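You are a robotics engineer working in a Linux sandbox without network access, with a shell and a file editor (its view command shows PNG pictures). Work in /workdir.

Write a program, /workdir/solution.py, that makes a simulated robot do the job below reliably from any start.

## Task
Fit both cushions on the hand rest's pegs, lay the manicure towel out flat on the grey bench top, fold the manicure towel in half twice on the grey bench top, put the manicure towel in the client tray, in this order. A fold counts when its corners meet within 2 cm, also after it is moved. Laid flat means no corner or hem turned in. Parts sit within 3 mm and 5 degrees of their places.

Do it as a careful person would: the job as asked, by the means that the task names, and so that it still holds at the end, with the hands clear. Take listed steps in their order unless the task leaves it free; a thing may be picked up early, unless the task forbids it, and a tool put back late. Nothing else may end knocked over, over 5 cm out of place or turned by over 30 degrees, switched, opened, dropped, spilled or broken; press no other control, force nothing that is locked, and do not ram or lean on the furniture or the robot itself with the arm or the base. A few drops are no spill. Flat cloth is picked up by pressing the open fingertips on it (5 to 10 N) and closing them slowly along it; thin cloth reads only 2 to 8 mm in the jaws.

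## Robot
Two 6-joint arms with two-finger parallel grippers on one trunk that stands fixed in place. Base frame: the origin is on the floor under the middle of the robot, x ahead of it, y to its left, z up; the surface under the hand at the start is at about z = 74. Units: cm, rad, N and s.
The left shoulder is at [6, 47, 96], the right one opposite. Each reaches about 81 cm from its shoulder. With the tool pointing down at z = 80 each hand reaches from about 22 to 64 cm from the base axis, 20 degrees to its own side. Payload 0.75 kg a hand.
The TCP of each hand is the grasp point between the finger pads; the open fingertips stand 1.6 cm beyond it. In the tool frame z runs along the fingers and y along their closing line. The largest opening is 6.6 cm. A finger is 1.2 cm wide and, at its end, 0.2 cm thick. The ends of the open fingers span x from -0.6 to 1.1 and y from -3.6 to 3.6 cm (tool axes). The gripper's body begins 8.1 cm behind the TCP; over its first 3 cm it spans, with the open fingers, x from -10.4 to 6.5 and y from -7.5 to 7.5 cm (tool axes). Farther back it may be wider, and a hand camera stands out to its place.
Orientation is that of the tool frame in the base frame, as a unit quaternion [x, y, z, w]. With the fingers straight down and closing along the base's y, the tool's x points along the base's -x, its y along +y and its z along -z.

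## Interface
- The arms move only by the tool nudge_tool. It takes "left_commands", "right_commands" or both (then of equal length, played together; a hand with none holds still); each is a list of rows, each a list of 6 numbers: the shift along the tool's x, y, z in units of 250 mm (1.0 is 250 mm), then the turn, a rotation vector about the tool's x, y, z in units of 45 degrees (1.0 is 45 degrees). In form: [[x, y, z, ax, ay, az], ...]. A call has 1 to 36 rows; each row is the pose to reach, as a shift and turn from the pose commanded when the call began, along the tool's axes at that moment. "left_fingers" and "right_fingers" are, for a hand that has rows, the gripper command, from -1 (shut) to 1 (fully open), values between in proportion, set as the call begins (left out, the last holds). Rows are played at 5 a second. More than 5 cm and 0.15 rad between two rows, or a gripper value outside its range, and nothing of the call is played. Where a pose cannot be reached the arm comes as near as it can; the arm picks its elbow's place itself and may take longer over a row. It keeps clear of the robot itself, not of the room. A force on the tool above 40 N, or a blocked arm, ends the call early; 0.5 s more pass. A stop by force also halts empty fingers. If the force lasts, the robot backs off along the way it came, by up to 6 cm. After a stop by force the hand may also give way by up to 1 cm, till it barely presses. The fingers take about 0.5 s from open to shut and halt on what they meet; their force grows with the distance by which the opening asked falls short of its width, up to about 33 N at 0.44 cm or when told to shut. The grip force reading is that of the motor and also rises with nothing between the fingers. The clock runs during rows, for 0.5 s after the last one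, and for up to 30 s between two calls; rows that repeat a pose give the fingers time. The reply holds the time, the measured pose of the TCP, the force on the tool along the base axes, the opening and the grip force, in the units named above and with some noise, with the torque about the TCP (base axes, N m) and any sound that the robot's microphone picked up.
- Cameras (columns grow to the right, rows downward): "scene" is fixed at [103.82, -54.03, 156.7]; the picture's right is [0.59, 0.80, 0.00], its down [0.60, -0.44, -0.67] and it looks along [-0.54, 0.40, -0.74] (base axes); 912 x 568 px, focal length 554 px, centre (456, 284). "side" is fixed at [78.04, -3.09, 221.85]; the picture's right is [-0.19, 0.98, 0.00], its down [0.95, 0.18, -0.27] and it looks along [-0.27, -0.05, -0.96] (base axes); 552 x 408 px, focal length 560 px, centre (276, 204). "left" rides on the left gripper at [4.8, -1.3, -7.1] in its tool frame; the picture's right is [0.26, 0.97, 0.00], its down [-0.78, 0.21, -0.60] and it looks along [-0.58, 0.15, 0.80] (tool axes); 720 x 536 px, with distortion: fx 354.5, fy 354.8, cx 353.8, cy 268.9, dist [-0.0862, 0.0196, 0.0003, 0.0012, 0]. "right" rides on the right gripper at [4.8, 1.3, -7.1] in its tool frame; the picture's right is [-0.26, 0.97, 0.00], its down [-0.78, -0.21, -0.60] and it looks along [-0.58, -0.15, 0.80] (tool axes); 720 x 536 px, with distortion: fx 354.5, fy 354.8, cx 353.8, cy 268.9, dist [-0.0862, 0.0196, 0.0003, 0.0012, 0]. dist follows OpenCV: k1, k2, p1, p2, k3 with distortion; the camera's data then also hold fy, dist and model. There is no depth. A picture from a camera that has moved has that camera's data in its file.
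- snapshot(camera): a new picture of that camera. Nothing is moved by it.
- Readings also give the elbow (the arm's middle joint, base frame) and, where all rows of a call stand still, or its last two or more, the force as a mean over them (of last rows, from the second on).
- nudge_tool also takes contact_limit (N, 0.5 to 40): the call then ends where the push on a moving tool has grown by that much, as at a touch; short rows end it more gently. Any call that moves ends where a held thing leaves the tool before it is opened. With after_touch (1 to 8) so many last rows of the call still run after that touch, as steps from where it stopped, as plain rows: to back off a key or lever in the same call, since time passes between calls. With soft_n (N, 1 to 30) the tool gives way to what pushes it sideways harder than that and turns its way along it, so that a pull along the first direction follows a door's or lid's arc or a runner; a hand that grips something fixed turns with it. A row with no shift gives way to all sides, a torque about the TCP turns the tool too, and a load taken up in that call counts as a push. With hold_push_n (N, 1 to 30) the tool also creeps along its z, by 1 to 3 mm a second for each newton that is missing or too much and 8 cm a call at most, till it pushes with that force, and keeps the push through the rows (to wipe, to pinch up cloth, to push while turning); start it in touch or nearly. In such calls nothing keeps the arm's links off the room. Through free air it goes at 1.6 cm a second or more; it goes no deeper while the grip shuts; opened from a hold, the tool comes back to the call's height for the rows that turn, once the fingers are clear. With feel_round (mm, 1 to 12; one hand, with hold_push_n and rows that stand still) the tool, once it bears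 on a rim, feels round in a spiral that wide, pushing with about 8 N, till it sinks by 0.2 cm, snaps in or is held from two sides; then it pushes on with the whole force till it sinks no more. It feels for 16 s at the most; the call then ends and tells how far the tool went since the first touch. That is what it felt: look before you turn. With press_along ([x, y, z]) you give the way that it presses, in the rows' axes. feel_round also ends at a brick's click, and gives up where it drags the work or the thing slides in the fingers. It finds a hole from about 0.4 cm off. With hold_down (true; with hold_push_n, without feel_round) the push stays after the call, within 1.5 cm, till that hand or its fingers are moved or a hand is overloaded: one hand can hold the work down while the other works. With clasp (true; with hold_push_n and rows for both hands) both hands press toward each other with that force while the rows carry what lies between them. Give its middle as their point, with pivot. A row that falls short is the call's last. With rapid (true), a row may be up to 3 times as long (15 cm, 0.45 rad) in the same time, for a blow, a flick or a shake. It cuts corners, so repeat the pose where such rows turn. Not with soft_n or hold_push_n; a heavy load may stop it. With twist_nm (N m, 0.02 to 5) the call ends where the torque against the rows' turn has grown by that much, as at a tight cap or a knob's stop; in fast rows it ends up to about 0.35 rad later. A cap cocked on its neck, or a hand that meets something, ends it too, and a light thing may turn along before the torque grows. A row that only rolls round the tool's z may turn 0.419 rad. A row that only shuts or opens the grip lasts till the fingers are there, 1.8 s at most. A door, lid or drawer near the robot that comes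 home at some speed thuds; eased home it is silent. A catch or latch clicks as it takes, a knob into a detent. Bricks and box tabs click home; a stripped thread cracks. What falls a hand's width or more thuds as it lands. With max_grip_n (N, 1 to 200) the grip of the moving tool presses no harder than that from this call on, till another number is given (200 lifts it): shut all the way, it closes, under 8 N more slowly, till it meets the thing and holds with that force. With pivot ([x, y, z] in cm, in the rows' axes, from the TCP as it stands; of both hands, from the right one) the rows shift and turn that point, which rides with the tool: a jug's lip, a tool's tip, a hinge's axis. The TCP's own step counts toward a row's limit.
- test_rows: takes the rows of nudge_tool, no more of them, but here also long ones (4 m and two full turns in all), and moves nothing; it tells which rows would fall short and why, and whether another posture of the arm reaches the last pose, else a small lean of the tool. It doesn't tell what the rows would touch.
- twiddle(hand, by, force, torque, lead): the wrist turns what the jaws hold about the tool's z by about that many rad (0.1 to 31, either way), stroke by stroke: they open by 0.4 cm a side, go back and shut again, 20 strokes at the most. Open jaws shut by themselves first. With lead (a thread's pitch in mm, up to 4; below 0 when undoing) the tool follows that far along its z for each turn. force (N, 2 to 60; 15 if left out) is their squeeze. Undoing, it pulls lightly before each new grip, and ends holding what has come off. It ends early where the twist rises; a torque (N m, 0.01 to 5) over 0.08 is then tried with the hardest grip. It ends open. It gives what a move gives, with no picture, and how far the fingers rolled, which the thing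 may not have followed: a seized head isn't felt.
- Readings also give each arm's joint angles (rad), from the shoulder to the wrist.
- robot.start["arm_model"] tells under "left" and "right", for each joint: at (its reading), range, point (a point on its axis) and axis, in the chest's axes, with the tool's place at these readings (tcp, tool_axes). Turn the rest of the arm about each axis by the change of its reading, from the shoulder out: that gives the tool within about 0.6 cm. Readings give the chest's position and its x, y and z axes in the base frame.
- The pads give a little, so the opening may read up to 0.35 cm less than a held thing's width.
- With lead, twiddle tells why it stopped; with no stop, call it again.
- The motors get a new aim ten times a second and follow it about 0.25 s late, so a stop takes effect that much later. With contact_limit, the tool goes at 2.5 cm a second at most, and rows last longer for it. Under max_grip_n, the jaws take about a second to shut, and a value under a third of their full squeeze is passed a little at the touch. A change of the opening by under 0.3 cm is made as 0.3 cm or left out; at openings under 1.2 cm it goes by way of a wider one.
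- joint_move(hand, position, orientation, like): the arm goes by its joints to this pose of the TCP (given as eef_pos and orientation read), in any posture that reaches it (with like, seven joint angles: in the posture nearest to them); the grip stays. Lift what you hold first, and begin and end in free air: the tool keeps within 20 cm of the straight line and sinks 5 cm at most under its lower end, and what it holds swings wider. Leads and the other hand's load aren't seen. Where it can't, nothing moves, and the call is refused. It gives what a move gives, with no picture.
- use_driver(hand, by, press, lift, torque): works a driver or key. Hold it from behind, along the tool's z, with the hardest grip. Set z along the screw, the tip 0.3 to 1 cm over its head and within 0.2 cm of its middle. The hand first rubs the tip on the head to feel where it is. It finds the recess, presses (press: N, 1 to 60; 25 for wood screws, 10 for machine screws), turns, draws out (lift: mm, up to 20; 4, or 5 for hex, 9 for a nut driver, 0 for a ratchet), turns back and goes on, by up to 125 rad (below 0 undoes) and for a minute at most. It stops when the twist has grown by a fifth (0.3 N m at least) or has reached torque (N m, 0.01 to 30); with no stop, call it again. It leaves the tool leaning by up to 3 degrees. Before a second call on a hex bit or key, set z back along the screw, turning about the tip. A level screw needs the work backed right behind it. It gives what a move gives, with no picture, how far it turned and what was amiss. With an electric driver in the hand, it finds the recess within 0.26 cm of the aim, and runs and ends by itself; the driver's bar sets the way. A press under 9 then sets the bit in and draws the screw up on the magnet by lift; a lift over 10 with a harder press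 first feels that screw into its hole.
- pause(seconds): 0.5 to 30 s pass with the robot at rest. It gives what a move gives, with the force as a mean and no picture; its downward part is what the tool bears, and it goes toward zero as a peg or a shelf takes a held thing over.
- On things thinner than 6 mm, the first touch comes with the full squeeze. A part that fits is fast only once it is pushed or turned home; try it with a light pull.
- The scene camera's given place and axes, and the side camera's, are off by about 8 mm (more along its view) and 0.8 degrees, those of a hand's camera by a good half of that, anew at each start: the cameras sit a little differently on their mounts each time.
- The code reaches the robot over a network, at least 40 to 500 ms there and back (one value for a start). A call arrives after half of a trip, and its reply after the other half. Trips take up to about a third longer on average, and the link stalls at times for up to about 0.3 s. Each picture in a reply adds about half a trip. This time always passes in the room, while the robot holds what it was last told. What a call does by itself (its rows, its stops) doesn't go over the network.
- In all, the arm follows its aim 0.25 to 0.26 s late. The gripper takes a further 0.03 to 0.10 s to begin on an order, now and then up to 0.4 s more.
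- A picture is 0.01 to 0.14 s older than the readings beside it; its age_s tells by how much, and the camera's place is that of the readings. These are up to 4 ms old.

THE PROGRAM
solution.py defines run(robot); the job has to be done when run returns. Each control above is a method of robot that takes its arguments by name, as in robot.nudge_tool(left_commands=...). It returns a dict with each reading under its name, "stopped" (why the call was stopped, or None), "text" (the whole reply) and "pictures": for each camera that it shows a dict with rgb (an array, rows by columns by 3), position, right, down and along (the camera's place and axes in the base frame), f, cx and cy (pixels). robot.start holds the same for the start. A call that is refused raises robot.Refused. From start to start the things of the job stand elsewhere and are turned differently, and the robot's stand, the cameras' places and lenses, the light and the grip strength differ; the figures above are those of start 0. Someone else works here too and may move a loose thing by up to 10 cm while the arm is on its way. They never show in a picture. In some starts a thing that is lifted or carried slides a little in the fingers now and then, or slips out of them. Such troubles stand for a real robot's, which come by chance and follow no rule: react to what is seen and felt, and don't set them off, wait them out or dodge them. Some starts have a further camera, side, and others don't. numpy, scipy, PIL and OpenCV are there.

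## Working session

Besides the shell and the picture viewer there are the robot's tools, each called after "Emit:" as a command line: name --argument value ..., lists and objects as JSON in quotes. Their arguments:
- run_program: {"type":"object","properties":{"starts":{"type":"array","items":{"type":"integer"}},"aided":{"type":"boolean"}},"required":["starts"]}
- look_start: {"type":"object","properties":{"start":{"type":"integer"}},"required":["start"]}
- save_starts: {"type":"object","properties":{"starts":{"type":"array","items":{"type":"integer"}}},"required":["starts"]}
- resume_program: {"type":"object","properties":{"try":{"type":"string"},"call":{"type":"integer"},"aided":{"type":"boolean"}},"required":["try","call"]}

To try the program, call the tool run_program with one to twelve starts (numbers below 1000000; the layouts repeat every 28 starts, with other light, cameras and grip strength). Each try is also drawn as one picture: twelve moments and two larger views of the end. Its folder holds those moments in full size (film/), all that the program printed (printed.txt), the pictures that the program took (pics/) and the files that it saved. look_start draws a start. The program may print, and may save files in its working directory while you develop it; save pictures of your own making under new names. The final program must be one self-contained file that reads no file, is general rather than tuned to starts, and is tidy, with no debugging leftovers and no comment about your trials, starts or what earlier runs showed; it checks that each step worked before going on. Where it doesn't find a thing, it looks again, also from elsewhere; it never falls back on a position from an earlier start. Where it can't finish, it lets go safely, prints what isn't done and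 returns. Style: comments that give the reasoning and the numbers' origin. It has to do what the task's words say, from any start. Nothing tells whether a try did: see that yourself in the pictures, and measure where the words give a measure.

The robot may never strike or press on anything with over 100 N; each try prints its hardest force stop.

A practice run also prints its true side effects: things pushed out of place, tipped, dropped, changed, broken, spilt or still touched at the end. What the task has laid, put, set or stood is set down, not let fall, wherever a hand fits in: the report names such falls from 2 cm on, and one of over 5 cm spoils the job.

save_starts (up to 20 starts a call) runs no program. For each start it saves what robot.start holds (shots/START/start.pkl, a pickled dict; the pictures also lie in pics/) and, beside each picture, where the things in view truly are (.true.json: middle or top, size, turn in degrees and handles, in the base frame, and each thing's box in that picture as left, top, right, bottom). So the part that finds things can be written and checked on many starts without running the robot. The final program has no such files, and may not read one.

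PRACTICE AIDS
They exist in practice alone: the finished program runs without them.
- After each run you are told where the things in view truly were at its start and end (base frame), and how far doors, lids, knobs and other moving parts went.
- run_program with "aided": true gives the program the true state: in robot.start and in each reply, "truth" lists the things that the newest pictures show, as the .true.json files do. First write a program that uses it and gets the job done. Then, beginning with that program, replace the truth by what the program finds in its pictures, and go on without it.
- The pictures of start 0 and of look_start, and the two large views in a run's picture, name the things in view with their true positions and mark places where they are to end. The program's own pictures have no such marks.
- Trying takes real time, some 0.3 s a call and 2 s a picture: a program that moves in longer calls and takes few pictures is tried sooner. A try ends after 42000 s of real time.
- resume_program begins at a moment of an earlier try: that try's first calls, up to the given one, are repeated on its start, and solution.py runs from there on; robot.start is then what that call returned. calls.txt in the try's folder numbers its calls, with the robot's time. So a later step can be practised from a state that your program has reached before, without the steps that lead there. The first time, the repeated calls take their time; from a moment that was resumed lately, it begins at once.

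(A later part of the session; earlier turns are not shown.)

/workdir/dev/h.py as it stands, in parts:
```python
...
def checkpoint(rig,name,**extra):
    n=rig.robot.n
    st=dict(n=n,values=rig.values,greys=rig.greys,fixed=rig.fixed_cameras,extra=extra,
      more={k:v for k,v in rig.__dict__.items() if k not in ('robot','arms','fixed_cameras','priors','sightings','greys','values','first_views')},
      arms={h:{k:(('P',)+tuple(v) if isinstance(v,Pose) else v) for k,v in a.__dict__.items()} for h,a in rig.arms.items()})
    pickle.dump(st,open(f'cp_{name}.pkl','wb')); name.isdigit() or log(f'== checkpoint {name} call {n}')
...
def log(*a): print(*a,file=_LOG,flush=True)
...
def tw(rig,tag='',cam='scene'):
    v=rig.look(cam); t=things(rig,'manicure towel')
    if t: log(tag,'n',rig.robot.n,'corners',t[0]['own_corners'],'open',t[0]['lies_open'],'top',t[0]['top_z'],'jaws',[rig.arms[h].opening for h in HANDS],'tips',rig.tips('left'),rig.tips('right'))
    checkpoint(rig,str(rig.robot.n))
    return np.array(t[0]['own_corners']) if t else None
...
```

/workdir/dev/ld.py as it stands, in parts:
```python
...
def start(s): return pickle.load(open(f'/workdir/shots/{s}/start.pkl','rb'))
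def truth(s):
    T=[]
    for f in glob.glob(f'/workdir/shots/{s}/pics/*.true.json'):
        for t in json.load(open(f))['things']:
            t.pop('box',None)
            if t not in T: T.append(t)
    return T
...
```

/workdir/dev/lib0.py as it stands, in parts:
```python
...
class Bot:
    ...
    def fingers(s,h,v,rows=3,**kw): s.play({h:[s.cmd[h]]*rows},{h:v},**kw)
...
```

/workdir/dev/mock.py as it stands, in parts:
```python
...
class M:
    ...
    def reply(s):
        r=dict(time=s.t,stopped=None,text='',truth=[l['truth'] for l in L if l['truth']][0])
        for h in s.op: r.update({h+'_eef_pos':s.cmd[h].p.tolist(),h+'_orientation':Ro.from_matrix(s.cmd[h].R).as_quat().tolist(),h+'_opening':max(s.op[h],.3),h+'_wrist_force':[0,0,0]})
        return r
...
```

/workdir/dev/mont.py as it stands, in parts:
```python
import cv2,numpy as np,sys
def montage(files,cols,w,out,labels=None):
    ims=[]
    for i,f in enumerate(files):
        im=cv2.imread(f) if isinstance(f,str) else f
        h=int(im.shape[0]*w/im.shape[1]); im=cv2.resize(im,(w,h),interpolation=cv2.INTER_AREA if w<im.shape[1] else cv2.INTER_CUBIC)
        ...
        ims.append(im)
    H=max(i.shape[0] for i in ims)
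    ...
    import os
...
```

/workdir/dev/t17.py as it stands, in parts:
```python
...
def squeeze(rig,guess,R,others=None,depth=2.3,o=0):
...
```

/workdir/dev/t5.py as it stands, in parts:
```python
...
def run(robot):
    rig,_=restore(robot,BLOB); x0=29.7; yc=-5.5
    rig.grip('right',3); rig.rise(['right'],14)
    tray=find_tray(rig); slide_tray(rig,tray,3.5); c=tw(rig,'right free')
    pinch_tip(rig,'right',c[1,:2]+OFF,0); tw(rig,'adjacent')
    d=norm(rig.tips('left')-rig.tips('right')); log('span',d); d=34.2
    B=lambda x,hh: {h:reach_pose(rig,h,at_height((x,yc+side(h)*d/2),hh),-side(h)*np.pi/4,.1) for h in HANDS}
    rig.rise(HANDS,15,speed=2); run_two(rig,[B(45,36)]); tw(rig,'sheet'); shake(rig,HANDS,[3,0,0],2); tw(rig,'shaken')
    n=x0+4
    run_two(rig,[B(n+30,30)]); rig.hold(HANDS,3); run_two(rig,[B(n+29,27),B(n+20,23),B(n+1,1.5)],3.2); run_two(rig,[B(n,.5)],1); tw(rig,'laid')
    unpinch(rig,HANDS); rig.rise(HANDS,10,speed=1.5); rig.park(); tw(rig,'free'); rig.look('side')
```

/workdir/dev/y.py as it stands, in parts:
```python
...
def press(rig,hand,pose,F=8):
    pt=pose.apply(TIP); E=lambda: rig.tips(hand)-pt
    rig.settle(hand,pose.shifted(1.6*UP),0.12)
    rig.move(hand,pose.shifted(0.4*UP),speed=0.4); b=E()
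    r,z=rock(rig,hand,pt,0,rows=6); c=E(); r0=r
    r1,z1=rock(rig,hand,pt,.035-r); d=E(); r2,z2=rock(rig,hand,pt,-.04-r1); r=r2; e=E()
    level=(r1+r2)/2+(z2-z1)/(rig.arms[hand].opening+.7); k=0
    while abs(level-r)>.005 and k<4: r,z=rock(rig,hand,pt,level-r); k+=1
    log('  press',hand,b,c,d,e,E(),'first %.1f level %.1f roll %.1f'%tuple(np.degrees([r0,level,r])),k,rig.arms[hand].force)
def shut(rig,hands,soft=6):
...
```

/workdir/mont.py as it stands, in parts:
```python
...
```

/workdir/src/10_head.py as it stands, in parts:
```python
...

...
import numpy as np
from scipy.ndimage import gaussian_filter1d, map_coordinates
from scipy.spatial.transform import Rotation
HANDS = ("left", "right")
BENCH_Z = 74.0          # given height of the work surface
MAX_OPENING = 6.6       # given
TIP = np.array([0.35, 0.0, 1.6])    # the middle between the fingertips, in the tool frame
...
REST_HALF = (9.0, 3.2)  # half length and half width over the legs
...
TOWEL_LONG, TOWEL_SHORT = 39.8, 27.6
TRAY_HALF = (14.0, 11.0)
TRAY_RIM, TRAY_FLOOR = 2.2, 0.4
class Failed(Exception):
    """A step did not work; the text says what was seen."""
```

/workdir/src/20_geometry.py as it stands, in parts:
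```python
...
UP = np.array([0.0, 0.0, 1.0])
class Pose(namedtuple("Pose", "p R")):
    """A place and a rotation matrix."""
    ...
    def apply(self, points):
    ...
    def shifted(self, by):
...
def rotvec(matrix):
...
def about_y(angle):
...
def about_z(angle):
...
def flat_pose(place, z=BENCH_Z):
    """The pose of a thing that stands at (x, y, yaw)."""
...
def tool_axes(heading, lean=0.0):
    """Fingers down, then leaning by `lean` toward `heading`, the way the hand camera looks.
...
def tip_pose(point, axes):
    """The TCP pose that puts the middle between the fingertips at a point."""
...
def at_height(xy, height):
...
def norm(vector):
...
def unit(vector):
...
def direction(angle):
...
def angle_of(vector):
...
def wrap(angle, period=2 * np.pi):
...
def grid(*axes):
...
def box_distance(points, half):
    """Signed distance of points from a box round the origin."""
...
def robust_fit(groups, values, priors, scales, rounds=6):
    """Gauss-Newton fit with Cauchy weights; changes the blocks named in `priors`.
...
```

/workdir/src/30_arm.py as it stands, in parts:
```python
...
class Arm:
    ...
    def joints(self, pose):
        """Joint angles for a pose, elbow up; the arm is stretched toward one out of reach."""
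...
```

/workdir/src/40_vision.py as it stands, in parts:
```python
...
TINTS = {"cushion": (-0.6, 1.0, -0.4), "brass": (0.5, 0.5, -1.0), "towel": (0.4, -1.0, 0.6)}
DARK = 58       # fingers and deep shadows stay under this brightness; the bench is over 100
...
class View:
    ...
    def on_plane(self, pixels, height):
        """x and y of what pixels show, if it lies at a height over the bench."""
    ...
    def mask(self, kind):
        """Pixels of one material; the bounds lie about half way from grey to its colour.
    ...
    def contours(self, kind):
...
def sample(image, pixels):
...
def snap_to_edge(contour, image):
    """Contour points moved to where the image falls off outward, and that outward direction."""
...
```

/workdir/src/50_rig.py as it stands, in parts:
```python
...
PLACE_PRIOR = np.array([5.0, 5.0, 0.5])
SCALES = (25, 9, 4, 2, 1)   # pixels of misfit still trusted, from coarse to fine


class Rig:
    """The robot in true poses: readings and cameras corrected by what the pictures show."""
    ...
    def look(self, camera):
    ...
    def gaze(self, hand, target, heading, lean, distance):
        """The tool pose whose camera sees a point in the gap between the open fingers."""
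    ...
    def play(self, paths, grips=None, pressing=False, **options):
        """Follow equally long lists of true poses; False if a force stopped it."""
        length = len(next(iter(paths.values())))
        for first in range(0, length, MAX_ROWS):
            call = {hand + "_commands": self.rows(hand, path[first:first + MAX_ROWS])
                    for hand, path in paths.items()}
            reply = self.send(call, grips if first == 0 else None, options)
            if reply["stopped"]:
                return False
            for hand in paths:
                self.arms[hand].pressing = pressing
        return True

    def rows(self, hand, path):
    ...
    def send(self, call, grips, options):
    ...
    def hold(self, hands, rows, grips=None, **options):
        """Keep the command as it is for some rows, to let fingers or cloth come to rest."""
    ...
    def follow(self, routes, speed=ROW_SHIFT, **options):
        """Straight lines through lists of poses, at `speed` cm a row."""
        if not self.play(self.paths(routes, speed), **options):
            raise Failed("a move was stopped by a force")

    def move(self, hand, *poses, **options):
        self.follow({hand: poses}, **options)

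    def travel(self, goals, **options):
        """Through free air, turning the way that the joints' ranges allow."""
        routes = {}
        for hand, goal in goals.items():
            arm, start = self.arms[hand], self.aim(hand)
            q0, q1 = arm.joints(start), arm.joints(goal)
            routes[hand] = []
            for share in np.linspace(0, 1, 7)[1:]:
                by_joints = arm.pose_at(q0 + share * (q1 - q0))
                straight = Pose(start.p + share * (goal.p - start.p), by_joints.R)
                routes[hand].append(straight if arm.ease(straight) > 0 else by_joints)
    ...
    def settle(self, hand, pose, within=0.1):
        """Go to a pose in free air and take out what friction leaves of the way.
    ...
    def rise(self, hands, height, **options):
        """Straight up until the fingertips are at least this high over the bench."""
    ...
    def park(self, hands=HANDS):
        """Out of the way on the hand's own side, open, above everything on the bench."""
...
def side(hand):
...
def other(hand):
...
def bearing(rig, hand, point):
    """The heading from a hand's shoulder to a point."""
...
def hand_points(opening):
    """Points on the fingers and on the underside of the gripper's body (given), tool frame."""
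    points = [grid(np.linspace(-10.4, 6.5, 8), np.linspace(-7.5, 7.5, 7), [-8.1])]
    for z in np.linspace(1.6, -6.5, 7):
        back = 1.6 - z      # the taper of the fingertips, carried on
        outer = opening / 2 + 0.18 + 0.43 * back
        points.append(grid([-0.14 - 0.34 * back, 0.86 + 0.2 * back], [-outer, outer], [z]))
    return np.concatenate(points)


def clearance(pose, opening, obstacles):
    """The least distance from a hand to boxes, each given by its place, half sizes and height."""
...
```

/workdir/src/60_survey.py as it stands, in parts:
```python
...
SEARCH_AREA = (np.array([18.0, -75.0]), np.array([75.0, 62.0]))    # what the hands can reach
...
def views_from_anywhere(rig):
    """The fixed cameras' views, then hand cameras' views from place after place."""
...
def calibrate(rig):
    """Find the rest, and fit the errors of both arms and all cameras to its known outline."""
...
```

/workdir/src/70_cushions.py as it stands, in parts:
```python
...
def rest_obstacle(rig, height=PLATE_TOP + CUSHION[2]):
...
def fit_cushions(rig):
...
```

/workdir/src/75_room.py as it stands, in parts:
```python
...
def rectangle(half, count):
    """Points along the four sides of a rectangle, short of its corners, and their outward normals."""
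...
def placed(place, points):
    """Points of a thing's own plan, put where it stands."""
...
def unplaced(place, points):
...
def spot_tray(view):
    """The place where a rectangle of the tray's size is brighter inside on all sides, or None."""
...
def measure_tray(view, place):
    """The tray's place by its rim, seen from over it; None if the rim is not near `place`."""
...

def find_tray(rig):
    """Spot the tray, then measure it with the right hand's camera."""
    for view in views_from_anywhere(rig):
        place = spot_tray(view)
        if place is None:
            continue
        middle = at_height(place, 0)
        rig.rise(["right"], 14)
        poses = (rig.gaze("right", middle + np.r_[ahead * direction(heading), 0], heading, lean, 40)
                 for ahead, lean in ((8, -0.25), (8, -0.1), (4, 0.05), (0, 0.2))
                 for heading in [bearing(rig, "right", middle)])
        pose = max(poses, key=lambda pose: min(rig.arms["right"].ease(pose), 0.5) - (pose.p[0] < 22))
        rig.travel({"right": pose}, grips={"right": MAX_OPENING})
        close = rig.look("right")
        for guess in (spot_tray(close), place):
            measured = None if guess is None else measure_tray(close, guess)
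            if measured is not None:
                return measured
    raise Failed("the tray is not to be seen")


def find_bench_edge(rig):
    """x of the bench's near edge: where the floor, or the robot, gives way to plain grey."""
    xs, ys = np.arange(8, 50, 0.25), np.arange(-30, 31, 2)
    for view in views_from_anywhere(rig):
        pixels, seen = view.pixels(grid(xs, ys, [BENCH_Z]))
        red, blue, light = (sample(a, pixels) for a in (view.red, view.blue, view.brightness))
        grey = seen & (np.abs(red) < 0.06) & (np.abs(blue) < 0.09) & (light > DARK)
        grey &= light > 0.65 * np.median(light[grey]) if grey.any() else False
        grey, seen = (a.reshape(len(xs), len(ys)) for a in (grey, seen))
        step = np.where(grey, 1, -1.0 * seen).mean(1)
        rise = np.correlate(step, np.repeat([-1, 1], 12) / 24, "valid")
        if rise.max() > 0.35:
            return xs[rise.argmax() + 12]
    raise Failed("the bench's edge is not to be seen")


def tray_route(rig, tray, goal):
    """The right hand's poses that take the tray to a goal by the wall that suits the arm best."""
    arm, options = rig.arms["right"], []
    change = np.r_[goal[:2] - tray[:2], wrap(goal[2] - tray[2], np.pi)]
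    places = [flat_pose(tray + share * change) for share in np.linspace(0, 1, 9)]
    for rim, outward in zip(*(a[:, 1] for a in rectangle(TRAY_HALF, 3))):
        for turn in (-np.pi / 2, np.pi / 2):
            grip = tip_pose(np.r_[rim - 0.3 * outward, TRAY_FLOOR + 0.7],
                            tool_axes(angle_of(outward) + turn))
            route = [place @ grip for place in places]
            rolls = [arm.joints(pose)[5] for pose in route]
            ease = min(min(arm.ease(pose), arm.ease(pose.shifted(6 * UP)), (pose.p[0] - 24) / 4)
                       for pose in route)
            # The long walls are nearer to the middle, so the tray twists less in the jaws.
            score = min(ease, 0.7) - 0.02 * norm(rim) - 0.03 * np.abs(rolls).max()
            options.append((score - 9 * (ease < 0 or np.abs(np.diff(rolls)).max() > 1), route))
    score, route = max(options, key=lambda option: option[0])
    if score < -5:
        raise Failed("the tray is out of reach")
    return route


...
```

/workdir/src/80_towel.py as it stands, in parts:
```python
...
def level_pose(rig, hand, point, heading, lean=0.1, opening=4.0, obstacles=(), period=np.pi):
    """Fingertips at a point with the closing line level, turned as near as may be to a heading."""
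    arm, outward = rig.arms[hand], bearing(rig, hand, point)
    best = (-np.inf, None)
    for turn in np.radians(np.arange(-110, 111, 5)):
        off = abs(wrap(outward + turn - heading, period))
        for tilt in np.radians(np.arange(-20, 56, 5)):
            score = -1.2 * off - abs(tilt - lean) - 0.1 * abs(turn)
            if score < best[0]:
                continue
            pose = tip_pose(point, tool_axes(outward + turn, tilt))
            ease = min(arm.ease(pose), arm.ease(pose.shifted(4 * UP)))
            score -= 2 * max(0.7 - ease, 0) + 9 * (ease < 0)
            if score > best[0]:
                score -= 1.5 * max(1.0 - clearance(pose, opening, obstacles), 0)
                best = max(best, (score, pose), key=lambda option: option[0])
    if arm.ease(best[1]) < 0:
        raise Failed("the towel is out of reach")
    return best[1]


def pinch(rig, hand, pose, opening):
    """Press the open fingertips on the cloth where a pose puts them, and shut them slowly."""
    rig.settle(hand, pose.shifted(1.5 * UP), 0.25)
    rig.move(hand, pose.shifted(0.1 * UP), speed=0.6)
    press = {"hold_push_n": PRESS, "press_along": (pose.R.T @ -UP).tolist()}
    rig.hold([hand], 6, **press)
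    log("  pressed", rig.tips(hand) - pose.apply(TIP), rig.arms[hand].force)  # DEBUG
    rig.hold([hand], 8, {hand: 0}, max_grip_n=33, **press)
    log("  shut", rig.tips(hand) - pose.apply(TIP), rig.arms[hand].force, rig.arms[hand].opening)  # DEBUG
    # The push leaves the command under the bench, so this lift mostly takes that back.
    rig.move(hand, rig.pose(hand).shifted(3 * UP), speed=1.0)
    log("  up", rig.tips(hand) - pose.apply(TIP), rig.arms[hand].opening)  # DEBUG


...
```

View /workdir/v/b.png

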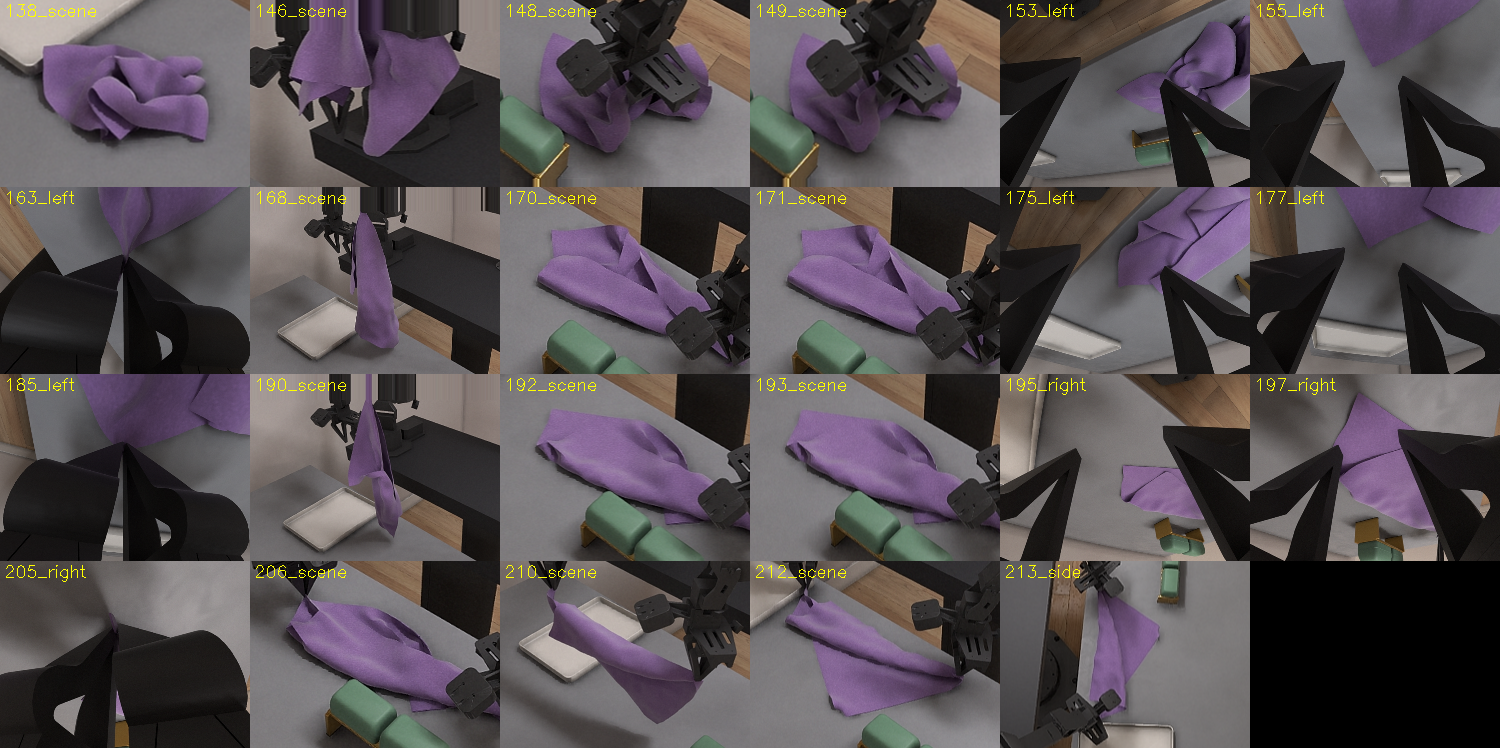

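View /workdir/v/a.png

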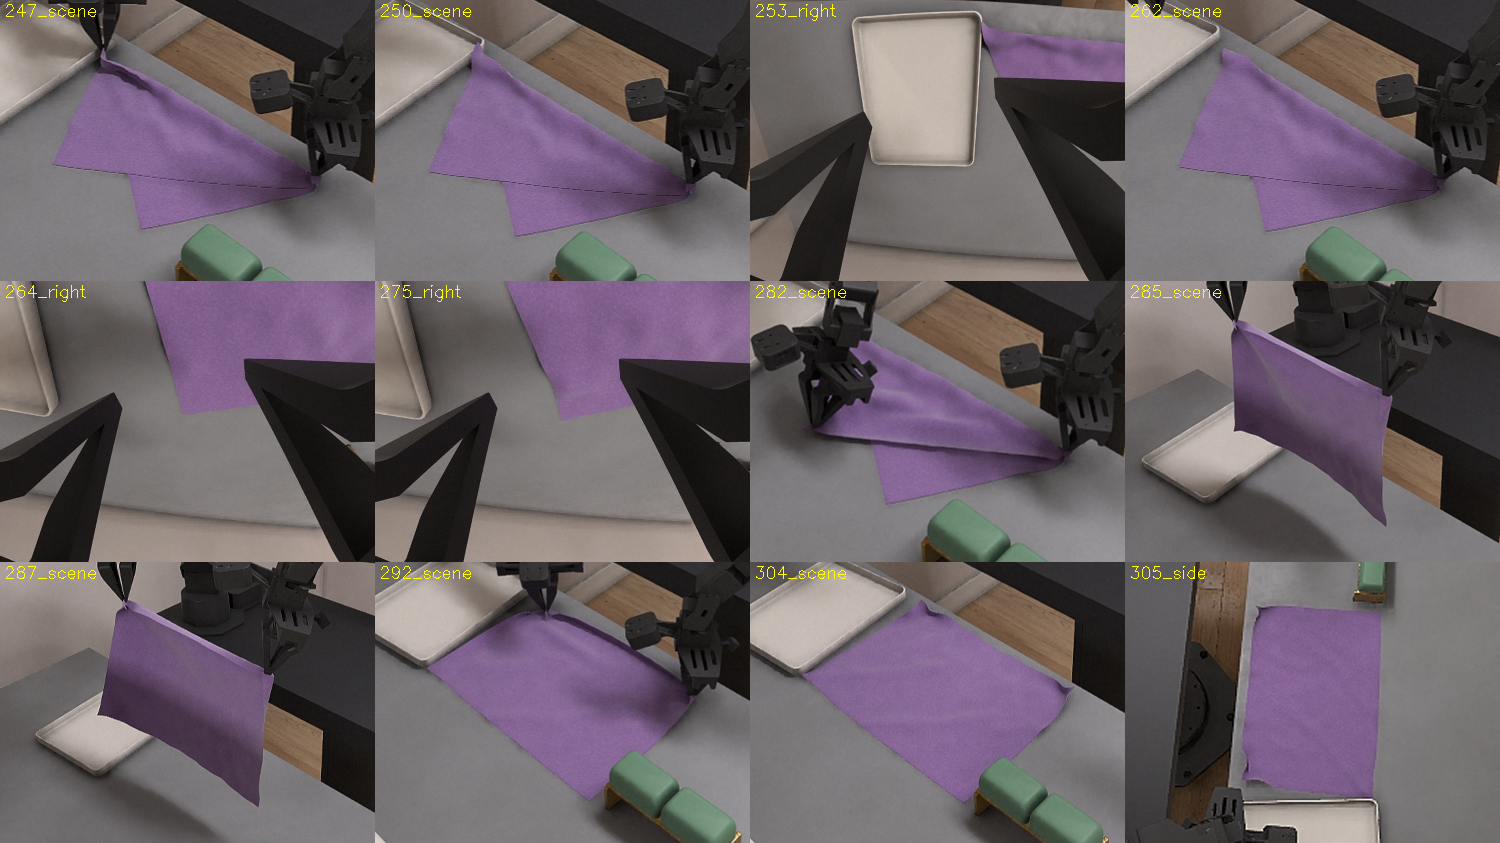

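```bash
cd /workdir/dev; cat > q1.py <<'E'
from ld import *
for s in range(40):
    st=start(s); T={t['name']:t for t in truth(s)}
    r=T['hand rest']; k=[k for k in r if k in('centre','middle')][0]
    p=st['pictures']; c=np.array(p['scene']['position'])
    x0=r[k][0]-25; yb=r[k][1]-34.5
    d=c-[x0+15,min(yb+4,-5),74]
    print(s,'x0 %.0f yb %.0f'%(x0,yb),'scene az %.0f el %.0f d %.0f'%(np.degrees(angle_of(d)),np.degrees(np.arctan2(d[2],norm(d[:2]))),norm(d)),'side' if 'side' in p else '', (lambda e:'az %.0f el %.0f'%(np.degrees(angle_of(e)),np.degrees(np.arctan2(e[2],norm(e[:2])))))(np.array(p['side']['position'])-[x0+15,-5,74]) if 'side' in p else '')
E
python3 q1.py; cd ..; grep -h -A1 "^fold 1" runs/0[3-6]*/log.txt | cut -c1-130 | grep -v "^--" | sort | uniq -c | sort -rn | head -24
```

```text
0 x0 34 yb -10 scene az -41 el 49 d 110 side az 4 el 79
1 x0 24 yb -15 scene az 57 el 48 d 116 side az -51 el 77
2 x0 29 yb -10 scene az -56 el 55 d 117 side az 25 el 77
3 x0 24 yb -15 scene az -59 el 45 d 117 side az -28 el 77
4 x0 29 yb -20 scene az 49 el 48 d 119 side az -43 el 74
5 x0 29 yb -10 scene az 52 el 45 d 109 side az -97 el 78
6 x0 29 yb -5 scene az 11 el 55 d 119 side az 47 el 70
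7 x0 19 yb -10 scene az 68 el 40 d 108 side az -33 el 83
8 x0 24 yb -5 scene az 33 el 55 d 115 side az 48 el 80
9 x0 19 yb -10 scene az 58 el 41 d 147 side az -41 el 70
10 x0 24 yb -5 scene az 52 el 44 d 106 side az -39 el 72
11 x0 24 yb -5 scene az 59 el 45 d 105 side az -17 el 75
12 x0 24 yb -5 scene az 36 el 51 d 106 side az -33 el 74
13 x0 29 yb -10 scene az 94 el 57 d 118 side az 42 el 73
14 x0 14 yb -5 scene az 63 el 56 d 124 side az 16 el 80
15 x0 29 yb -15 scene az 85 el 55 d 113 side az -7 el 77
16 x0 24 yb -5 scene az 43 el 51 d 115 side az -21 el 69
17 x0 29 yb -10 scene az 77 el 39 d 114 side az -4 el 76
18 x0 29 yb -10 scene az -43 el 53 d 117 side az -52 el 72
19 x0 24 yb -10 scene az 45 el 57 d 115 side az -48 el 75
20 x0 24 yb -10 scene az -16 el 59 d 112 side az 47 el 72
21 x0 29 yb -10 scene az 69 el 45 d 102 side az -49 el 70
22 x0 24 yb -15 scene az 49 el 42 d 109 side az 19 el 79
23 x0 24 yb -15 scene az 51 el 46 d 152 side az -10 el 78
24 x0 24 yb -5 scene az -30 el 60 d 119 side az -109 el 78
25 x0 24 yb -5 scene az -24 el 58 d 117 side az -61 el 75
26 x0 29 yb -20 scene az 57 el 39 d 116 side az -83 el 77
27 x0 24 yb -15 scene az 49 el 41 d 98 side az 6 el 81
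28 x0 34 yb -10 scene az -60 el 58 d 115 side az 22 el 81
29 x0 24 yb -15 scene az 56 el 47 d 116 side az -11 el 76
30 x0 29 yb -10 scene az 69 el 40 d 142 side az -49 el 82
31 x0 24 yb -15 scene az 86 el 56 d 112 side az 21 el 72
32 x0 29 yb -20 scene az 66 el 45 d 119 side az 86 el 83
33 x0 29 yb -10 scene az -72 el 49 d 106 side az 87 el 87
34 x0 29 yb -5 scene az 38 el 52 d 118 side az -30 el 72
35 x0 19 yb -10 scene az 58 el 61 d 115 side az -0 el 79
36 x0 24 yb -5 scene az -47 el 60 d 118 side az 27 el 78
37 x0 19 yb -10 scene az 77 el 54 d 116 side az -19 el 82
38 x0 24 yb -5 scene az 44 el 59 d 110 side az -32 el 85
39 x0 24 yb -5 scene az 7 el 57 d 107 side az -73 el 74
      5 fold 1 n 322 corners [[44.4, 14.8, 74.4], [44.4, -23.9, 74.1], [45.2, -24.2, 74.8], [44.8, 14.7, 74.6]] open 0.51 top 75.6 jaws [6
      3 fold 1 n 322 corners [[43.3, 32.3, 74.4], [44.5, -6.3, 74.1], [45.2, -6.5, 74.8], [43.7, 32.2, 74.6]] open 0.5 top 75.3 jaws [2.46
      2 fold 1 n 322 corners [[43.4, 26.4, 74.4], [43.4, -12.6, 74.1], [44.1, -12.9, 74.7], [43.9, 26.3, 74.6]] open 0.5 top 75.5 jaws [2.
      1 rect [38.32 -4.77] -0.46115387775669897 [13.94 39.88] 2019 [0.22 0.68]
      1 rect [38.32 -4.76] -0.47480840784871436 [13.94 39.88] 2019 [0.22 0.69]
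      1 rect [38.31 -4.73] -0.4528420375356536 [13.94 39.89] 2022 [0.22 0.68]
      1 rect [38.31 -4.72] -0.4528165414047075 [13.94 39.9 ] 2020 [0.22 0.69]
      1 rect [38.3  -4.72] -0.4361545231550847 [13.94 39.9 ] 2023 [0.21 0.67]
      1 rect [38.3  -4.72] -0.4282925418497269 [13.93 39.9 ] 2020 [0.22 0.67]
      1 fold 1 n 324 corners [[43.4, 26.5, 74.4], [43.5, -12.5, 74.1], [44.2, -12.8, 74.7], [43.8, 26.4, 74.6]] open 0.5 top 75.5 jaws [6.
      1 fold 1 n 322 corners [[44.4, 14.8, 74.4], [44.4, -23.9, 74.1], [45.2, -24.1, 74.8], [44.8, 14.7, 74.6]] open 0.51 top 75.6 jaws [6
      1 fold 1 n 322 corners [[44.4, 14.7, 74.4], [44.6, -23.9, 74.1], [45.3, -24.1, 74.8], [44.9, 14.6, 74.6]] open 0.51 top 75.5 jaws [6
      1 fold 1 n 309 corners [[44.6, 14.6, 74.4], [41.4, -22.7, 74.1], [43.0, -25.6, 74.6], [44.7, 14.0, 74.5]] open 0.49 top 76.3 jaws [6
      1 corners {'right': array([45.3 , -6.87]), 'left': array([31.8 , -7.37])} [[45.2  -6.05 74.1 ]
      1 corners {'right': array([45.22, -6.87]), 'left': array([31.98, -7.45])} [[45.2  -6.05 74.1 ]
      1 DIST [ 0.62  3.35 37.44 39.64 40.23 36.85]
      1 DIST [ 0.55  1.01 38.6  38.7  38.81 38.5 ]
      1 DIST [ 0.46  0.97 39.   39.2  39.31 38.9 ]
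      1 22 every row is in reach
      1   tip left [ 33.33 -13.1 ] [ 31.25 -12.8 ]
      1   down right [0.15 0.08 0.51] -0.5313387618447682 3
```

```bash
cd /workdir; mkdir -p old; cp -r src old/src_070
python3 - <<'E'
import re
p='src/50_rig.py'; s=open(p).read()
s=s.replace('''        """Follow equally long lists of true poses; False if a force stopped it."""''','''        """Follow equally long lists of true poses; why it was stopped, if it was."""''')
s=s.replace('''            if reply["stopped"]:
                return False
            for hand in paths:
                self.arms[hand].pressing = pressing
        return True
''','''            if reply["stopped"]:
                return reply["stopped"]
            for hand in paths:
                self.arms[hand].pressing = pressing
        return None
''')
s=s.replace('''        """Straight lines through lists of poses, at `speed` cm a row."""
        if not self.play(self.paths(routes, speed), **options):
            raise Failed("a move was stopped by a force")
''','''        """Straight lines through lists of poses, at `speed` cm a row.

        A call also stops where cloth leaves the fingers.  The move then goes on from there;
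        whether something is still held is for the caller to read off the jaws.
        """
        for _ in range(4):
            paths = self.paths(routes, speed)
            stopped = self.play(paths, **options)
            if not stopped:
                return
            if "left the tool" not in stopped:
                break
            done = np.argmin(sum(norm([pose.p for pose in path] - self.pose(hand).p)
                                 for hand, path in paths.items()))
            routes = {hand: path[done + 1:] or path[-1:] for hand, path in paths.items()}
        raise Failed(f"a move was stopped: {stopped}")
''')
open(p,'w').write(s)
p='src/10_head.py'; s=open(p).read()
s=s.replace("from scipy.ndimage import gaussian_filter1d, map_coordinates","from scipy.ndimage import distance_transform_edt, gaussian_filter1d, map_coordinates")
open(p,'w').write(s)

p='src/75_room.py'; s=open(p).read()
head=s[:s.index('def find_tray(rig):')]
edge=s[s.index('def find_bench_edge(rig):'):s.index('def tray_route(')]
new=head+'''def find_tray(rig, expected=None):
    """Spot the tray, unless its place is roughly known, and measure it from the right hand."""
    for place in chain([expected], map(spot_tray, views_from_anywhere(rig))):
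        if place is None:
            continue
        middle = at_height(place, 0)
        heading = bearing(rig, "right", middle)
        rig.rise(["right"], 14)
        poses = (rig.gaze("right", middle + np.r_[ahead * direction(heading), 0], heading, lean, 40)
                 for ahead, lean in ((8, -0.25), (8, -0.1), (4, 0.05), (0, 0.2)))
        pose = max(poses, key=lambda pose: min(rig.arms["right"].ease(pose), 0.5) - (pose.p[0] < 22))
        rig.travel({"right": pose}, grips={"right": MAX_OPENING})
        close = rig.look("right")
        for guess in (spot_tray(close), place):
            measured = None if guess is None else measure_tray(close, guess)
            if measured is not None:
                return measured
    raise Failed("the tray is not to be seen")


'''+edge+'''class Room:
    """Where on the bench the towel is worked on, and where the tray is and belongs."""

    def __init__(self, rig):
        self.edge = find_bench_edge(rig)
        rest_x, rest_y = placed(rig.values["rest"], grid([-1, 1], [-1, 1]) * REST_HALF).min(0)
        # The spread towel lies lengthwise near the edge, 1.5 cm short of the rest.  Nearer to
        # the robot than x = 22 the hands cannot work.
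        self.sheet = np.array([max(self.edge + 2, 22), min(rest_y - TOWEL_LONG / 2 - 1.5, -5)])
        # For the second fold both hands have to reach the strip's middle with upright fingers,
        # which they do best at y = -5, and there has to be room for a gripper before it.
        near = max(self.edge + 2, 29)
        passes_rest = near + TOWEL_SHORT / 2 + 1 < rest_x
        self.strip = np.array([near, -5 if passes_rest else self.sheet[1]])
        # The towel is trailed along the lane between the edge and the rest.
        self.lane = max((self.edge + rest_x) / 2, self.edge + 6, 26)
        # The tray stands clear of the towel, turned the way that the folded towel arrives.
        self.tray_aside = np.array([near + 17, self.sheet[1] - 41, np.radians(-30)])
        self.tray_home = self.tray = None


def tray_change(tray, goal):
    return np.r_[goal[:2] - tray[:2], wrap(goal[2] - tray[2], np.pi)]


def locate_tray(rig, room, expected=None):
    """Measure the tray.  Where somebody else has shifted it, its home shifts with it."""
    tray = find_tray(rig, expected)
    if room.tray_home is None:
        room.tray_home = tray
    elif room.tray is not None and norm(tray[:2] - room.tray[:2]) > 2:
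        room.tray_home = room.tray_home + tray_change(room.tray, tray)
    room.tray = tray


def twist_in_jaws(change, yaw, point):
    """The torque about a point of the tray that sliding it takes, per unit of friction."""
    floor = grid(np.linspace(-0.85, 0.85, 7), np.linspace(-0.8, 0.8, 5)) * TRAY_HALF
    slip = unit(change[:2] @ about_z(yaw)[:2, :2] + change[2] * floor[:, ::-1] * [-1, 1])
    lever = floor - point
    return abs((lever[:, 0] * slip[:, 1] - lever[:, 1] * slip[:, 0]).mean())


def tray_route(rig, tray, goal, cloth):
    """The right hand's poses that slide the tray to a goal, holding it by a wall.

    The jaws pass on little torque, so the grip is chosen where a plain pull does most of the
    turning.  It keeps off the points of `cloth`, a towel in the tray.
    """
    arm, options = rig.arms["right"], []
    change = tray_change(tray, goal)
    places = tray + np.linspace(0, 1, 9)[:, None] * change
    for rim, outward in zip(*(a.reshape(-1, 2) for a in rectangle(TRAY_HALF, 5))):
        twist = np.mean([twist_in_jaws(change, place[2], rim) for place in places[::4]])
        ahead = placed([0, 0, places[4, 2]], rim) @ unit(change[:2])
        gap = norm(cloth - placed(tray, rim - 1.5 * outward)).min(initial=2.0)
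        for turn in (-np.pi / 2, np.pi / 2):
            grip = tip_pose(np.r_[rim - 0.3 * outward, TRAY_FLOOR + 0.7],
                            tool_axes(angle_of(outward) + turn))
            route = [flat_pose(place) @ grip for place in places]
            rolls = [arm.joints(pose)[5] for pose in route]
            ease = min(min(arm.ease(pose), arm.ease(pose.shifted(6 * UP)), (pose.p[0] - 24) / 4)
                       for pose in route)
            score = min(ease, 0.5) - 0.08 * twist + 0.01 * ahead + gap - 0.03 * np.abs(rolls).max()
            options.append((score - 9 * (ease < 0 or np.abs(np.diff(rolls)).max() > 1), route))
            options[-1] += (rim, twist)  # DEBUG
    score, route = max(options, key=lambda option: option[0])[:2]
    log("  route", score, max(options, key=lambda option: option[0])[2:], change)  # DEBUG
    if score < -5:
        raise Failed("the tray is out of reach")
    return route


def slide_tray(rig, room, goal, cloth):
    """Take the tray by a wall and slide it over the bench, unless it is no longer there."""
    route = tray_route(rig, room.tray, goal, cloth)
    rig.rise(["right"], 10)
    rig.travel({"right": route[0].shifted(6 * UP)}, grips={"right": 2.8}, max_grip_n=33)
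    rig.settle("right", route[0].shifted(2 * UP), 0.25)
    spotted = spot_tray(rig.look("scene"))
    log("  spotted", spotted)  # DEBUG
    if spotted is not None and 3.5 < norm(spotted[:2] - room.tray[:2]) < 12:
        locate_tray(rig, room, spotted)
        return
    rig.move("right", route[0], speed=1.0)
    rig.grip("right", 0)
    log("  wall", rig.arms["right"].opening)  # DEBUG
    if rig.arms["right"].opening > 0.05:
        room.tray = None
        rig.move("right", *route[1:], speed=1.5)
        log("  slid", rig.pose("right").p - route[-1].p, np.degrees(rotvec(rig.pose("right").R @ route[-1].R.T)), rig.arms["right"].opening)  # DEBUG
    rig.grip("right", 2.6)
    locate_tray(rig, room, goal if room.tray is None else None)


def move_tray(rig, room, goal, within, cloth=np.zeros((0, 2))):
    """Slide the tray until it is within some cm and 10 degrees of what `goal()` gives."""
    locate_tray(rig, room, room.tray)
    for _ in range(6):
        off = tray_change(room.tray, goal())
        if norm(off[:2]) < within and abs(off[2]) < np.radians(10):
            return
        slide_tray(rig, room, goal(), cloth)
    raise Failed("the tray does not slide to where it should")


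'''
open(p,'w').write(new)
E
git -C /workdir status >/dev/null 2>&1 || true
rm src/80_towel.py
cat > src/80_cloth.py <<'E'
# ---------------------------------------------------------------- handling cloth

PRESS = 8.0             # N on the open fingertips; the task gives 5 to 10
CLOTH_IN_JAWS = 0.08    # shut on nothing the jaws read about 0, on a pinch of one layer 0.15 to 0.25


def reach_pose(rig, hand, point, heading=None, lean=0.0, at=TIP):
    """The tool's point `at` put at a place, as near to the wanted turn as the arm holds with ease.

    Where the arm needs more reach, the tool leans away from its shoulder.
    """
    arm, outward = rig.arms[hand], bearing(rig, hand, point)
    wanted = tool_axes(outward if heading is None else heading, lean)
    turns = [about_z(outward) @ about_y(-tilt) @ about_z(-outward) @ wanted
             for tilt in np.radians(np.arange(0, 90, 3))]
    poses = [Pose(point - axes @ at, axes) for axes in turns]
    return next((pose for pose in poses if arm.ease(pose) > 0.6), max(poses, key=arm.ease))


def level_pose(rig, hand, xy, heading, opening, period=np.pi, stiffness=1.2):
    """Fingertips on the bench with the closing line level, turned as near as may be to a heading.

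    With a period of pi the opposite heading does as well.
    """
    arm, outward = rig.arms[hand], bearing(rig, hand, xy)
    best = (-np.inf, None)
    for turn in wrap(heading - outward + np.radians(np.arange(0, 360, 5))):
        off = abs(wrap(outward + turn - heading, period))
        for lean in np.radians(np.arange(-20, 56, 5)):
            score = -stiffness * off - abs(lean) - 0.1 * abs(turn)
            if score < best[0]:
                continue
            pose = tip_pose(at_height(xy, 0), tool_axes(outward + turn, lean))
            ease = min(arm.ease(pose), arm.ease(pose.shifted(4 * UP)))
            score -= 2 * max(0.6 - ease, 0) + 9 * (ease < 0)
            if score > best[0]:
                score -= 1.5 * max(0.7 - clearance(pose, opening, [rest_obstacle(rig)]), 0)
                best = max(best, (score, pose), key=lambda option: option[0])
    if arm.ease(best[1]) < 0 or clearance(best[1], opening, [rest_obstacle(rig)]) < -0.5:
        raise Failed("the towel is out of reach")
    return best[1]


def bear(rig, hand, point, roll=0.0, force=PRESS, rows=2):
    """Push the fingertips down at a point and roll them about it; the roll and height reached."""
    axes, out = rig.pose(hand).R, unit(point - rig.arms[hand].shoulder)
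    # The arm is softest about its shoulder: pushed that way round, the fingers do not slide.
    way = unit(np.cross(np.cross(UP, out), out))
    shift = (point - rig.tips(hand)) * [1, 1, 0]
    turn = roll * unit(np.cross(axes[:, 1], UP))
    row = np.r_[shift @ axes / 25, turn @ axes / (np.pi / 4)].tolist()
    rig.send({hand + "_commands": [row] * rows}, None,
             {"hold_push_n": force, "press_along": (way @ axes).tolist(), "pivot": TIP.tolist()})
    return np.arcsin(rig.pose(hand).R[2, 1]), rig.tips(hand)[2]


def press(rig, hand, pose, within=0.12):
    """Come down on the cloth where a pose puts the open fingertips, and bear on both alike.

    Rocked to either side, the hand rises by the side's fingertip; the two heights tell the
    roll at which both touch.
    """
    point = pose.apply(TIP)
    rig.settle(hand, pose.shifted(1.6 * UP), within)
    rig.move(hand, pose.shifted(0.4 * UP), speed=0.4)
    roll, _ = bear(rig, hand, point, rows=6)
    first_roll, first_height = bear(rig, hand, point, 0.035 - roll)
    roll, height = bear(rig, hand, point, -0.04 - first_roll)
    level = (first_roll + roll) / 2 + (height - first_height) / (rig.arms[hand].opening + 0.7)
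    level = np.clip(level, -0.04, 0.035)
    for _ in range(4):
        if abs(level - roll) < within / 24:
            break
        roll, _ = bear(rig, hand, point, level - roll)
    log("  press", hand, rig.tips(hand) - point, "level %.1f roll %.1f" % tuple(np.degrees([level, roll])), "head %.0f lean %.0f" % (np.degrees(angle_of(pose.R[:, 1])) - 90, np.degrees(np.arccos(-pose.R[2, 2]))))  # DEBUG


def relieve(rig, hand):
    """Take back the push on the bench."""
    bear(rig, hand, rig.tips(hand), force=1, rows=7)


def shut(rig, hands):
    """Close slowly along the cloth, which rises between the fingers, then squeeze."""
    rig.hold(hands, 5, {hand: 0 for hand in hands}, max_grip_n=12)
    rig.hold(hands, 1, {hand: 0 for hand in hands}, max_grip_n=33)
    log("  shut", hands, [rig.arms[hand].opening for hand in hands])  # DEBUG


def holds(rig, hands):
    return all(rig.arms[hand].opening > CLOTH_IN_JAWS for hand in hands)


def check_hold(rig, hands):
    if not holds(rig, hands):
        raise Failed("the towel has slipped out of the fingers")


def pinch(rig, hand, xy, heading, opening, **options):
    """Pinch the cloth at a place, in a ridge along a heading; whether the jaws hold it."""
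    pose = level_pose(rig, hand, xy, heading, opening, **options)
    rig.rise([hand], 10)
    rig.travel({hand: pose.shifted(10 * UP)}, grips={hand: opening}, max_grip_n=33)
    press(rig, hand, pose, within=0.3)
    shut(rig, [hand])
    relieve(rig, hand)
    return holds(rig, [hand])


def unpinch(rig, hands, opening):
    """Undo pinches the way they were made: the fingers open on the bench and spread the ridge."""
    for hand in hands:
        bear(rig, hand, rig.tips(hand), force=5, rows=6)
    rig.hold(hands, 6, {hand: opening for hand in hands})
    rig.follow({hand: [rig.pose(hand).shifted(4 * UP)] for hand in hands}, speed=1.0)


def release(rig, hands):
    """Open only a little, since the fingers would take the cloth along, and draw them out."""
    rig.hold(hands, 3, {hand: 2.5 for hand in hands})
    rig.follow({hand: [rig.pose(hand).shifted(-4 * rig.pose(hand).R[:, 2])] for hand in hands}, speed=1.5)


def pat(rig, spots):
    """Press creases flat with the shut fingertips, each hand at its equally many spots."""
    routes = {}
    for hand, places in spots.items():
        pose = level_pose(rig, hand, places[0], bearing(rig, hand, places[0]), 0)
        # The arm gives by 1 cm for 5 to 15 N.
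        routes[hand] = [pose.shifted(np.r_[xy - places[0], height])
                        for xy in places for height in (3.5, -0.7, -0.8, -0.7, 3.5)]
    rig.rise(list(spots), 5)
    rig.travel({hand: route[0].shifted(2 * UP) for hand, route in routes.items()},
               grips={hand: 0 for hand in spots})
    rig.play(rig.paths(routes, 0.9))
    rig.rise(list(spots), 5)


def carry(rig, stations, speed):
    """Both hands in step through stations, each a pose for either hand."""
    rig.follow({hand: [station[hand] for station in stations] for hand in HANDS}, speed=speed)


def span(rig):
    return norm(rig.tips("left") - rig.tips("right"))


def lay(rig, station, length, ramp, speed=2.5, over=1.0, end=0.6):
    """Lay down cloth that hangs by `length` from both hands, hem first.

    station(distance, height) gives the hands' poses that far before their end.  The hem
    touches during a shallow ramp and is drawn along, so that it cannot turn under.  Then the
    hands come down as fast as they advance, and the cloth unrolls without sliding.
    """
    knee = length - 2.5
    carry(rig, [station(knee + ramp, length + 5)], 2)
    rig.hold(HANDS, 3)
    check_hold(rig, HANDS)
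    carry(rig, [station(knee + ramp, length + over)], 1)
    tw(rig, "  lay start")  # DEBUG
    carry(rig, [station(knee + ramp / 2, (length + over + knee) / 2), station(knee, knee),
                station((knee + 1) / 2, (knee + 1.5) / 2), station(1, 1.5)], speed)
    carry(rig, [station(0, end)], 1)
    tw(rig, "  laid")  # DEBUG
    check_hold(rig, HANDS)


def let_go(rig, room):
    """Set down whatever cloth is held, and clear the bench of both hands."""
    for hand in HANDS:
        if rig.arms[hand].opening > 2:
            continue
        if holds(rig, [hand]) and rig.tips(hand)[2] > BENCH_Z + 3:
            spot = np.array([room.lane + 2, room.strip[1] + 11 * side(hand)])
            rig.rise([hand], 12)
            rig.travel({hand: reach_pose(rig, hand, at_height(spot, 12))})
            rig.move(hand, reach_pose(rig, hand, at_height(spot, 1.5)), speed=1.5)
        rig.hold([hand], 3, {hand: 4.0})
        rig.park([hand])
    rig.park()


E
cat > src/82_sight.py <<'E'
# ---------------------------------------------------------------- seeing the towel

Patch = namedtuple("Patch", "place half flaw")  # a rectangle of cloth and how far its edge strays
FREE_RAY = unit(np.array([0, -0.42, 1]))    # the middle of the band that the fingers leave free


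def view_pose(rig, hand, xy, heading, distance, lean=0.0):
    """The tool pose that shows a place on the bench clear of the fingers."""
    at = rig.arms[hand].mount.apply(distance * FREE_RAY)
    return reach_pose(rig, hand, at_height(xy, 0), heading, lean, at)


def look_down(rig, spots, distance):
    """Each hand's view of its spot, given as place and heading."""
    rig.rise(list(spots), 11)
    rig.travel({hand: view_pose(rig, hand, *spot, distance) for hand, spot in spots.items()},
               grips={hand: MAX_OPENING for hand in spots})
    return {hand: rig.look(hand) for hand in spots}


def towel_edge(view, height=0.2):
    """The towel's outline in a view as places on the bench, but for where something hides it."""
    tint = cv2.GaussianBlur(view.rgb @ np.float32(TINTS["towel"]), (0, 0), 0.7)
    rest = cv2.dilate(view.mask("brass") * (view.blue < -0.45) | view.mask("cushion"), np.ones((9, 9)))
    edge = [np.zeros((0, 2))]
    for contour in view.contours("towel"):
        points, outward = snap_to_edge(contour, tint)
        # A contact shadow is dark only for some pixels, a finger for many.
        true = np.max([sample(view.brightness, points + k * outward) for k in (5, 12)], 0) > DARK
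        true &= sample(view.fingers | rest, points + 3 * outward) == 0
        true &= ((contour > 4) & (contour < view.size - 5)).all(1)
        if true.sum() > 20:
            edge.append(view.on_plane(points[true], height))
    edge = np.concatenate(edge)
    return edge[((edge > SEARCH_AREA[0] - 5) & (edge < SEARCH_AREA[1] + 5)).all(1)]


def towel_spots(view, margin):
    """Places on a 1 cm grid that are covered by the towel, up to `margin` inside its outline."""
    xs, ys = (np.arange(low, high) for low, high in zip(*SEARCH_AREA))
    pixels, seen = view.pixels(grid(xs, ys, [BENCH_Z + 1]))
    covered = seen & (sample(view.mask("towel"), pixels) > 0)
    depth = distance_transform_edt(covered.reshape(len(xs), len(ys))).ravel()
    return grid(xs, ys)[depth >= np.clip(depth.max(), 2, margin)]


def find_tip(points, near, outward, within):
    """The outline's farthest point in a direction near a place, and the way that it points."""
    points = points[norm(points - near) < within]
    if len(points) < 20:
        raise Failed("the towel's tip is not where it should be")
    tip = points[np.argmax(points @ direction(outward))]
    flanks = points[np.abs(norm(points - tip) - 3.5) < 1.0] - tip
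    if len(flanks) < 2:
        return tip, outward
    turns = wrap(np.arctan2(-flanks[:, 1], -flanks[:, 0]) - outward)
    return tip, outward + (turns.min() + turns.max()) / 2


def fit_patch(points, place, half, spread=1.0, scales=(4, 2, 0.7, 0.25)):
    """The rectangle that an outline follows, from a guess of its place and half sizes."""
    points = points[box_distance(unplaced(place, points), half) < 10]
    if len(points) < 100:
        raise Failed("the towel is not where it was laid")
    values = {"place": np.array(place, float), "half": np.array(half, float)}

    def misfit(values, scale):
        return box_distance(unplaced(values["place"], points), values["half"])
    robust_fit([(["place", "half"], misfit)], values,
               {"place": (values["place"], PLACE_PRIOR), "half": (values["half"], spread)}, scales)
    # Ten edge points are under 1 cm of outline; fewer may be specks.
    flaw = np.sort(np.abs(misfit(values, 1)))[-10]
    log("  patch", values["place"][:2], "%.1f" % np.degrees(values["place"][2]), 2 * values["half"], len(points), np.percentile(misfit(values, 1), [0.5, 5, 50, 95, 99.5]), "flaw %.2f" % flaw)  # DEBUG
    return Patch(values["place"], values["half"], flaw)


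def survey_patch(rig, place, half, distance, height):
    """A rectangle of cloth seen from over both of its ends, and each hand's part of its outline."""
    spots = {hand: (placed(place, np.array([0, side(hand) * (half[1] - 2)])),
                    place[2] - side(hand) * np.pi / 2) for hand in HANDS}
    edges = {hand: towel_edge(view, height) for hand, view in look_down(rig, spots, distance).items()}
    # Seen at a slant from the other end, raised edges would be misplaced.
    edges = {hand: edge[side(hand) * unplaced(place, edge)[:, 1] > -4] for hand, edge in edges.items()}
    return fit_patch(np.concatenate(list(edges.values())), place, half), edges


def hem_contrast(view, start, end):
    """How clearly a thin line shows on the towel along the middle third between two places.

    The line is the side of a hem that lies on other cloth.
    """
    light = np.log(view.rgb.mean(-1) + 6)
    cloth = cv2.morphologyEx(view.mask("towel"), cv2.MORPH_CLOSE, np.ones((5, 5), np.uint8))
    along, across = np.linspace(0.33, 0.68, 72), np.arange(-2.5, 2.5, 0.06)
    normal = unit(end - start)[::-1] * [1, -1]
    best = 0.0
    for skew in np.arange(-1.5, 1.6, 0.1):
        offsets = across + skew * np.linspace(-1, 1, len(along))[:, None]
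        points = (start + along[:, None] * (end - start))[:, None] + offsets[..., None] * normal
        pixels = view.pixels(np.dstack([points, np.full(offsets.shape, BENCH_Z + 0.3)]))[0]
        strips = sample(light, pixels).reshape(6, -1, len(across)).mean(1)
        lines = gaussian_filter1d(strips, 7, axis=1) - gaussian_filter1d(strips, 1, axis=1)
        on_cloth = sample(cloth, pixels).reshape(6, -1, len(across)).all(1)
        lines *= gaussian_filter1d(on_cloth * 1.0, 7, axis=1) > 0.98
        best = max(best, np.abs(np.median(lines, 0))[12:-12].max())
    return best


E
cat > src/85_spread.py <<'E'
# ---------------------------------------------------------------- spreading the towel
#
# Trailed from any point, the towel ends in a corner; trailed from that one, in the opposite
# corner.  Held by these two it hangs in two flaps, whose tips are the other corners.  One
# hand changes over to such a tip, and the towel hangs open from a long edge.

DIAGONAL = np.hypot(TOWEL_LONG, TOWEL_SHORT)
CORNER_PINCHES = ((3.0, 4.0), (3.5, 5.0), (4.0, 5.5))   # how far inside a tip, and the opening
SHEET_HALF = np.array([TOWEL_SHORT, TOWEL_LONG]) / 2


def pinch_heap(rig, hand):
    """Pinch the towel, however it lies, on the side that is nearest to a hand's shoulder."""
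    def nearest(view):
        spots = towel_spots(view, 4.0)
        return min(spots, key=lambda spot: norm(spot - rig.arms[hand].shoulder[:2]), default=None)
    for _ in range(4):
        spot = next((s for s in map(nearest, views_from_anywhere(rig)) if s is not None), None)
        if spot is None:
            raise Failed("the towel is not to be seen")
        # With the fingers leaning by 30 degrees an arm reaches 68 cm.
        if hand == "left" and norm(spot - rig.arms[hand].shoulder[:2]) > 66:
            return False
        heading = bearing(rig, hand, spot)
        rig.park([other(hand)])
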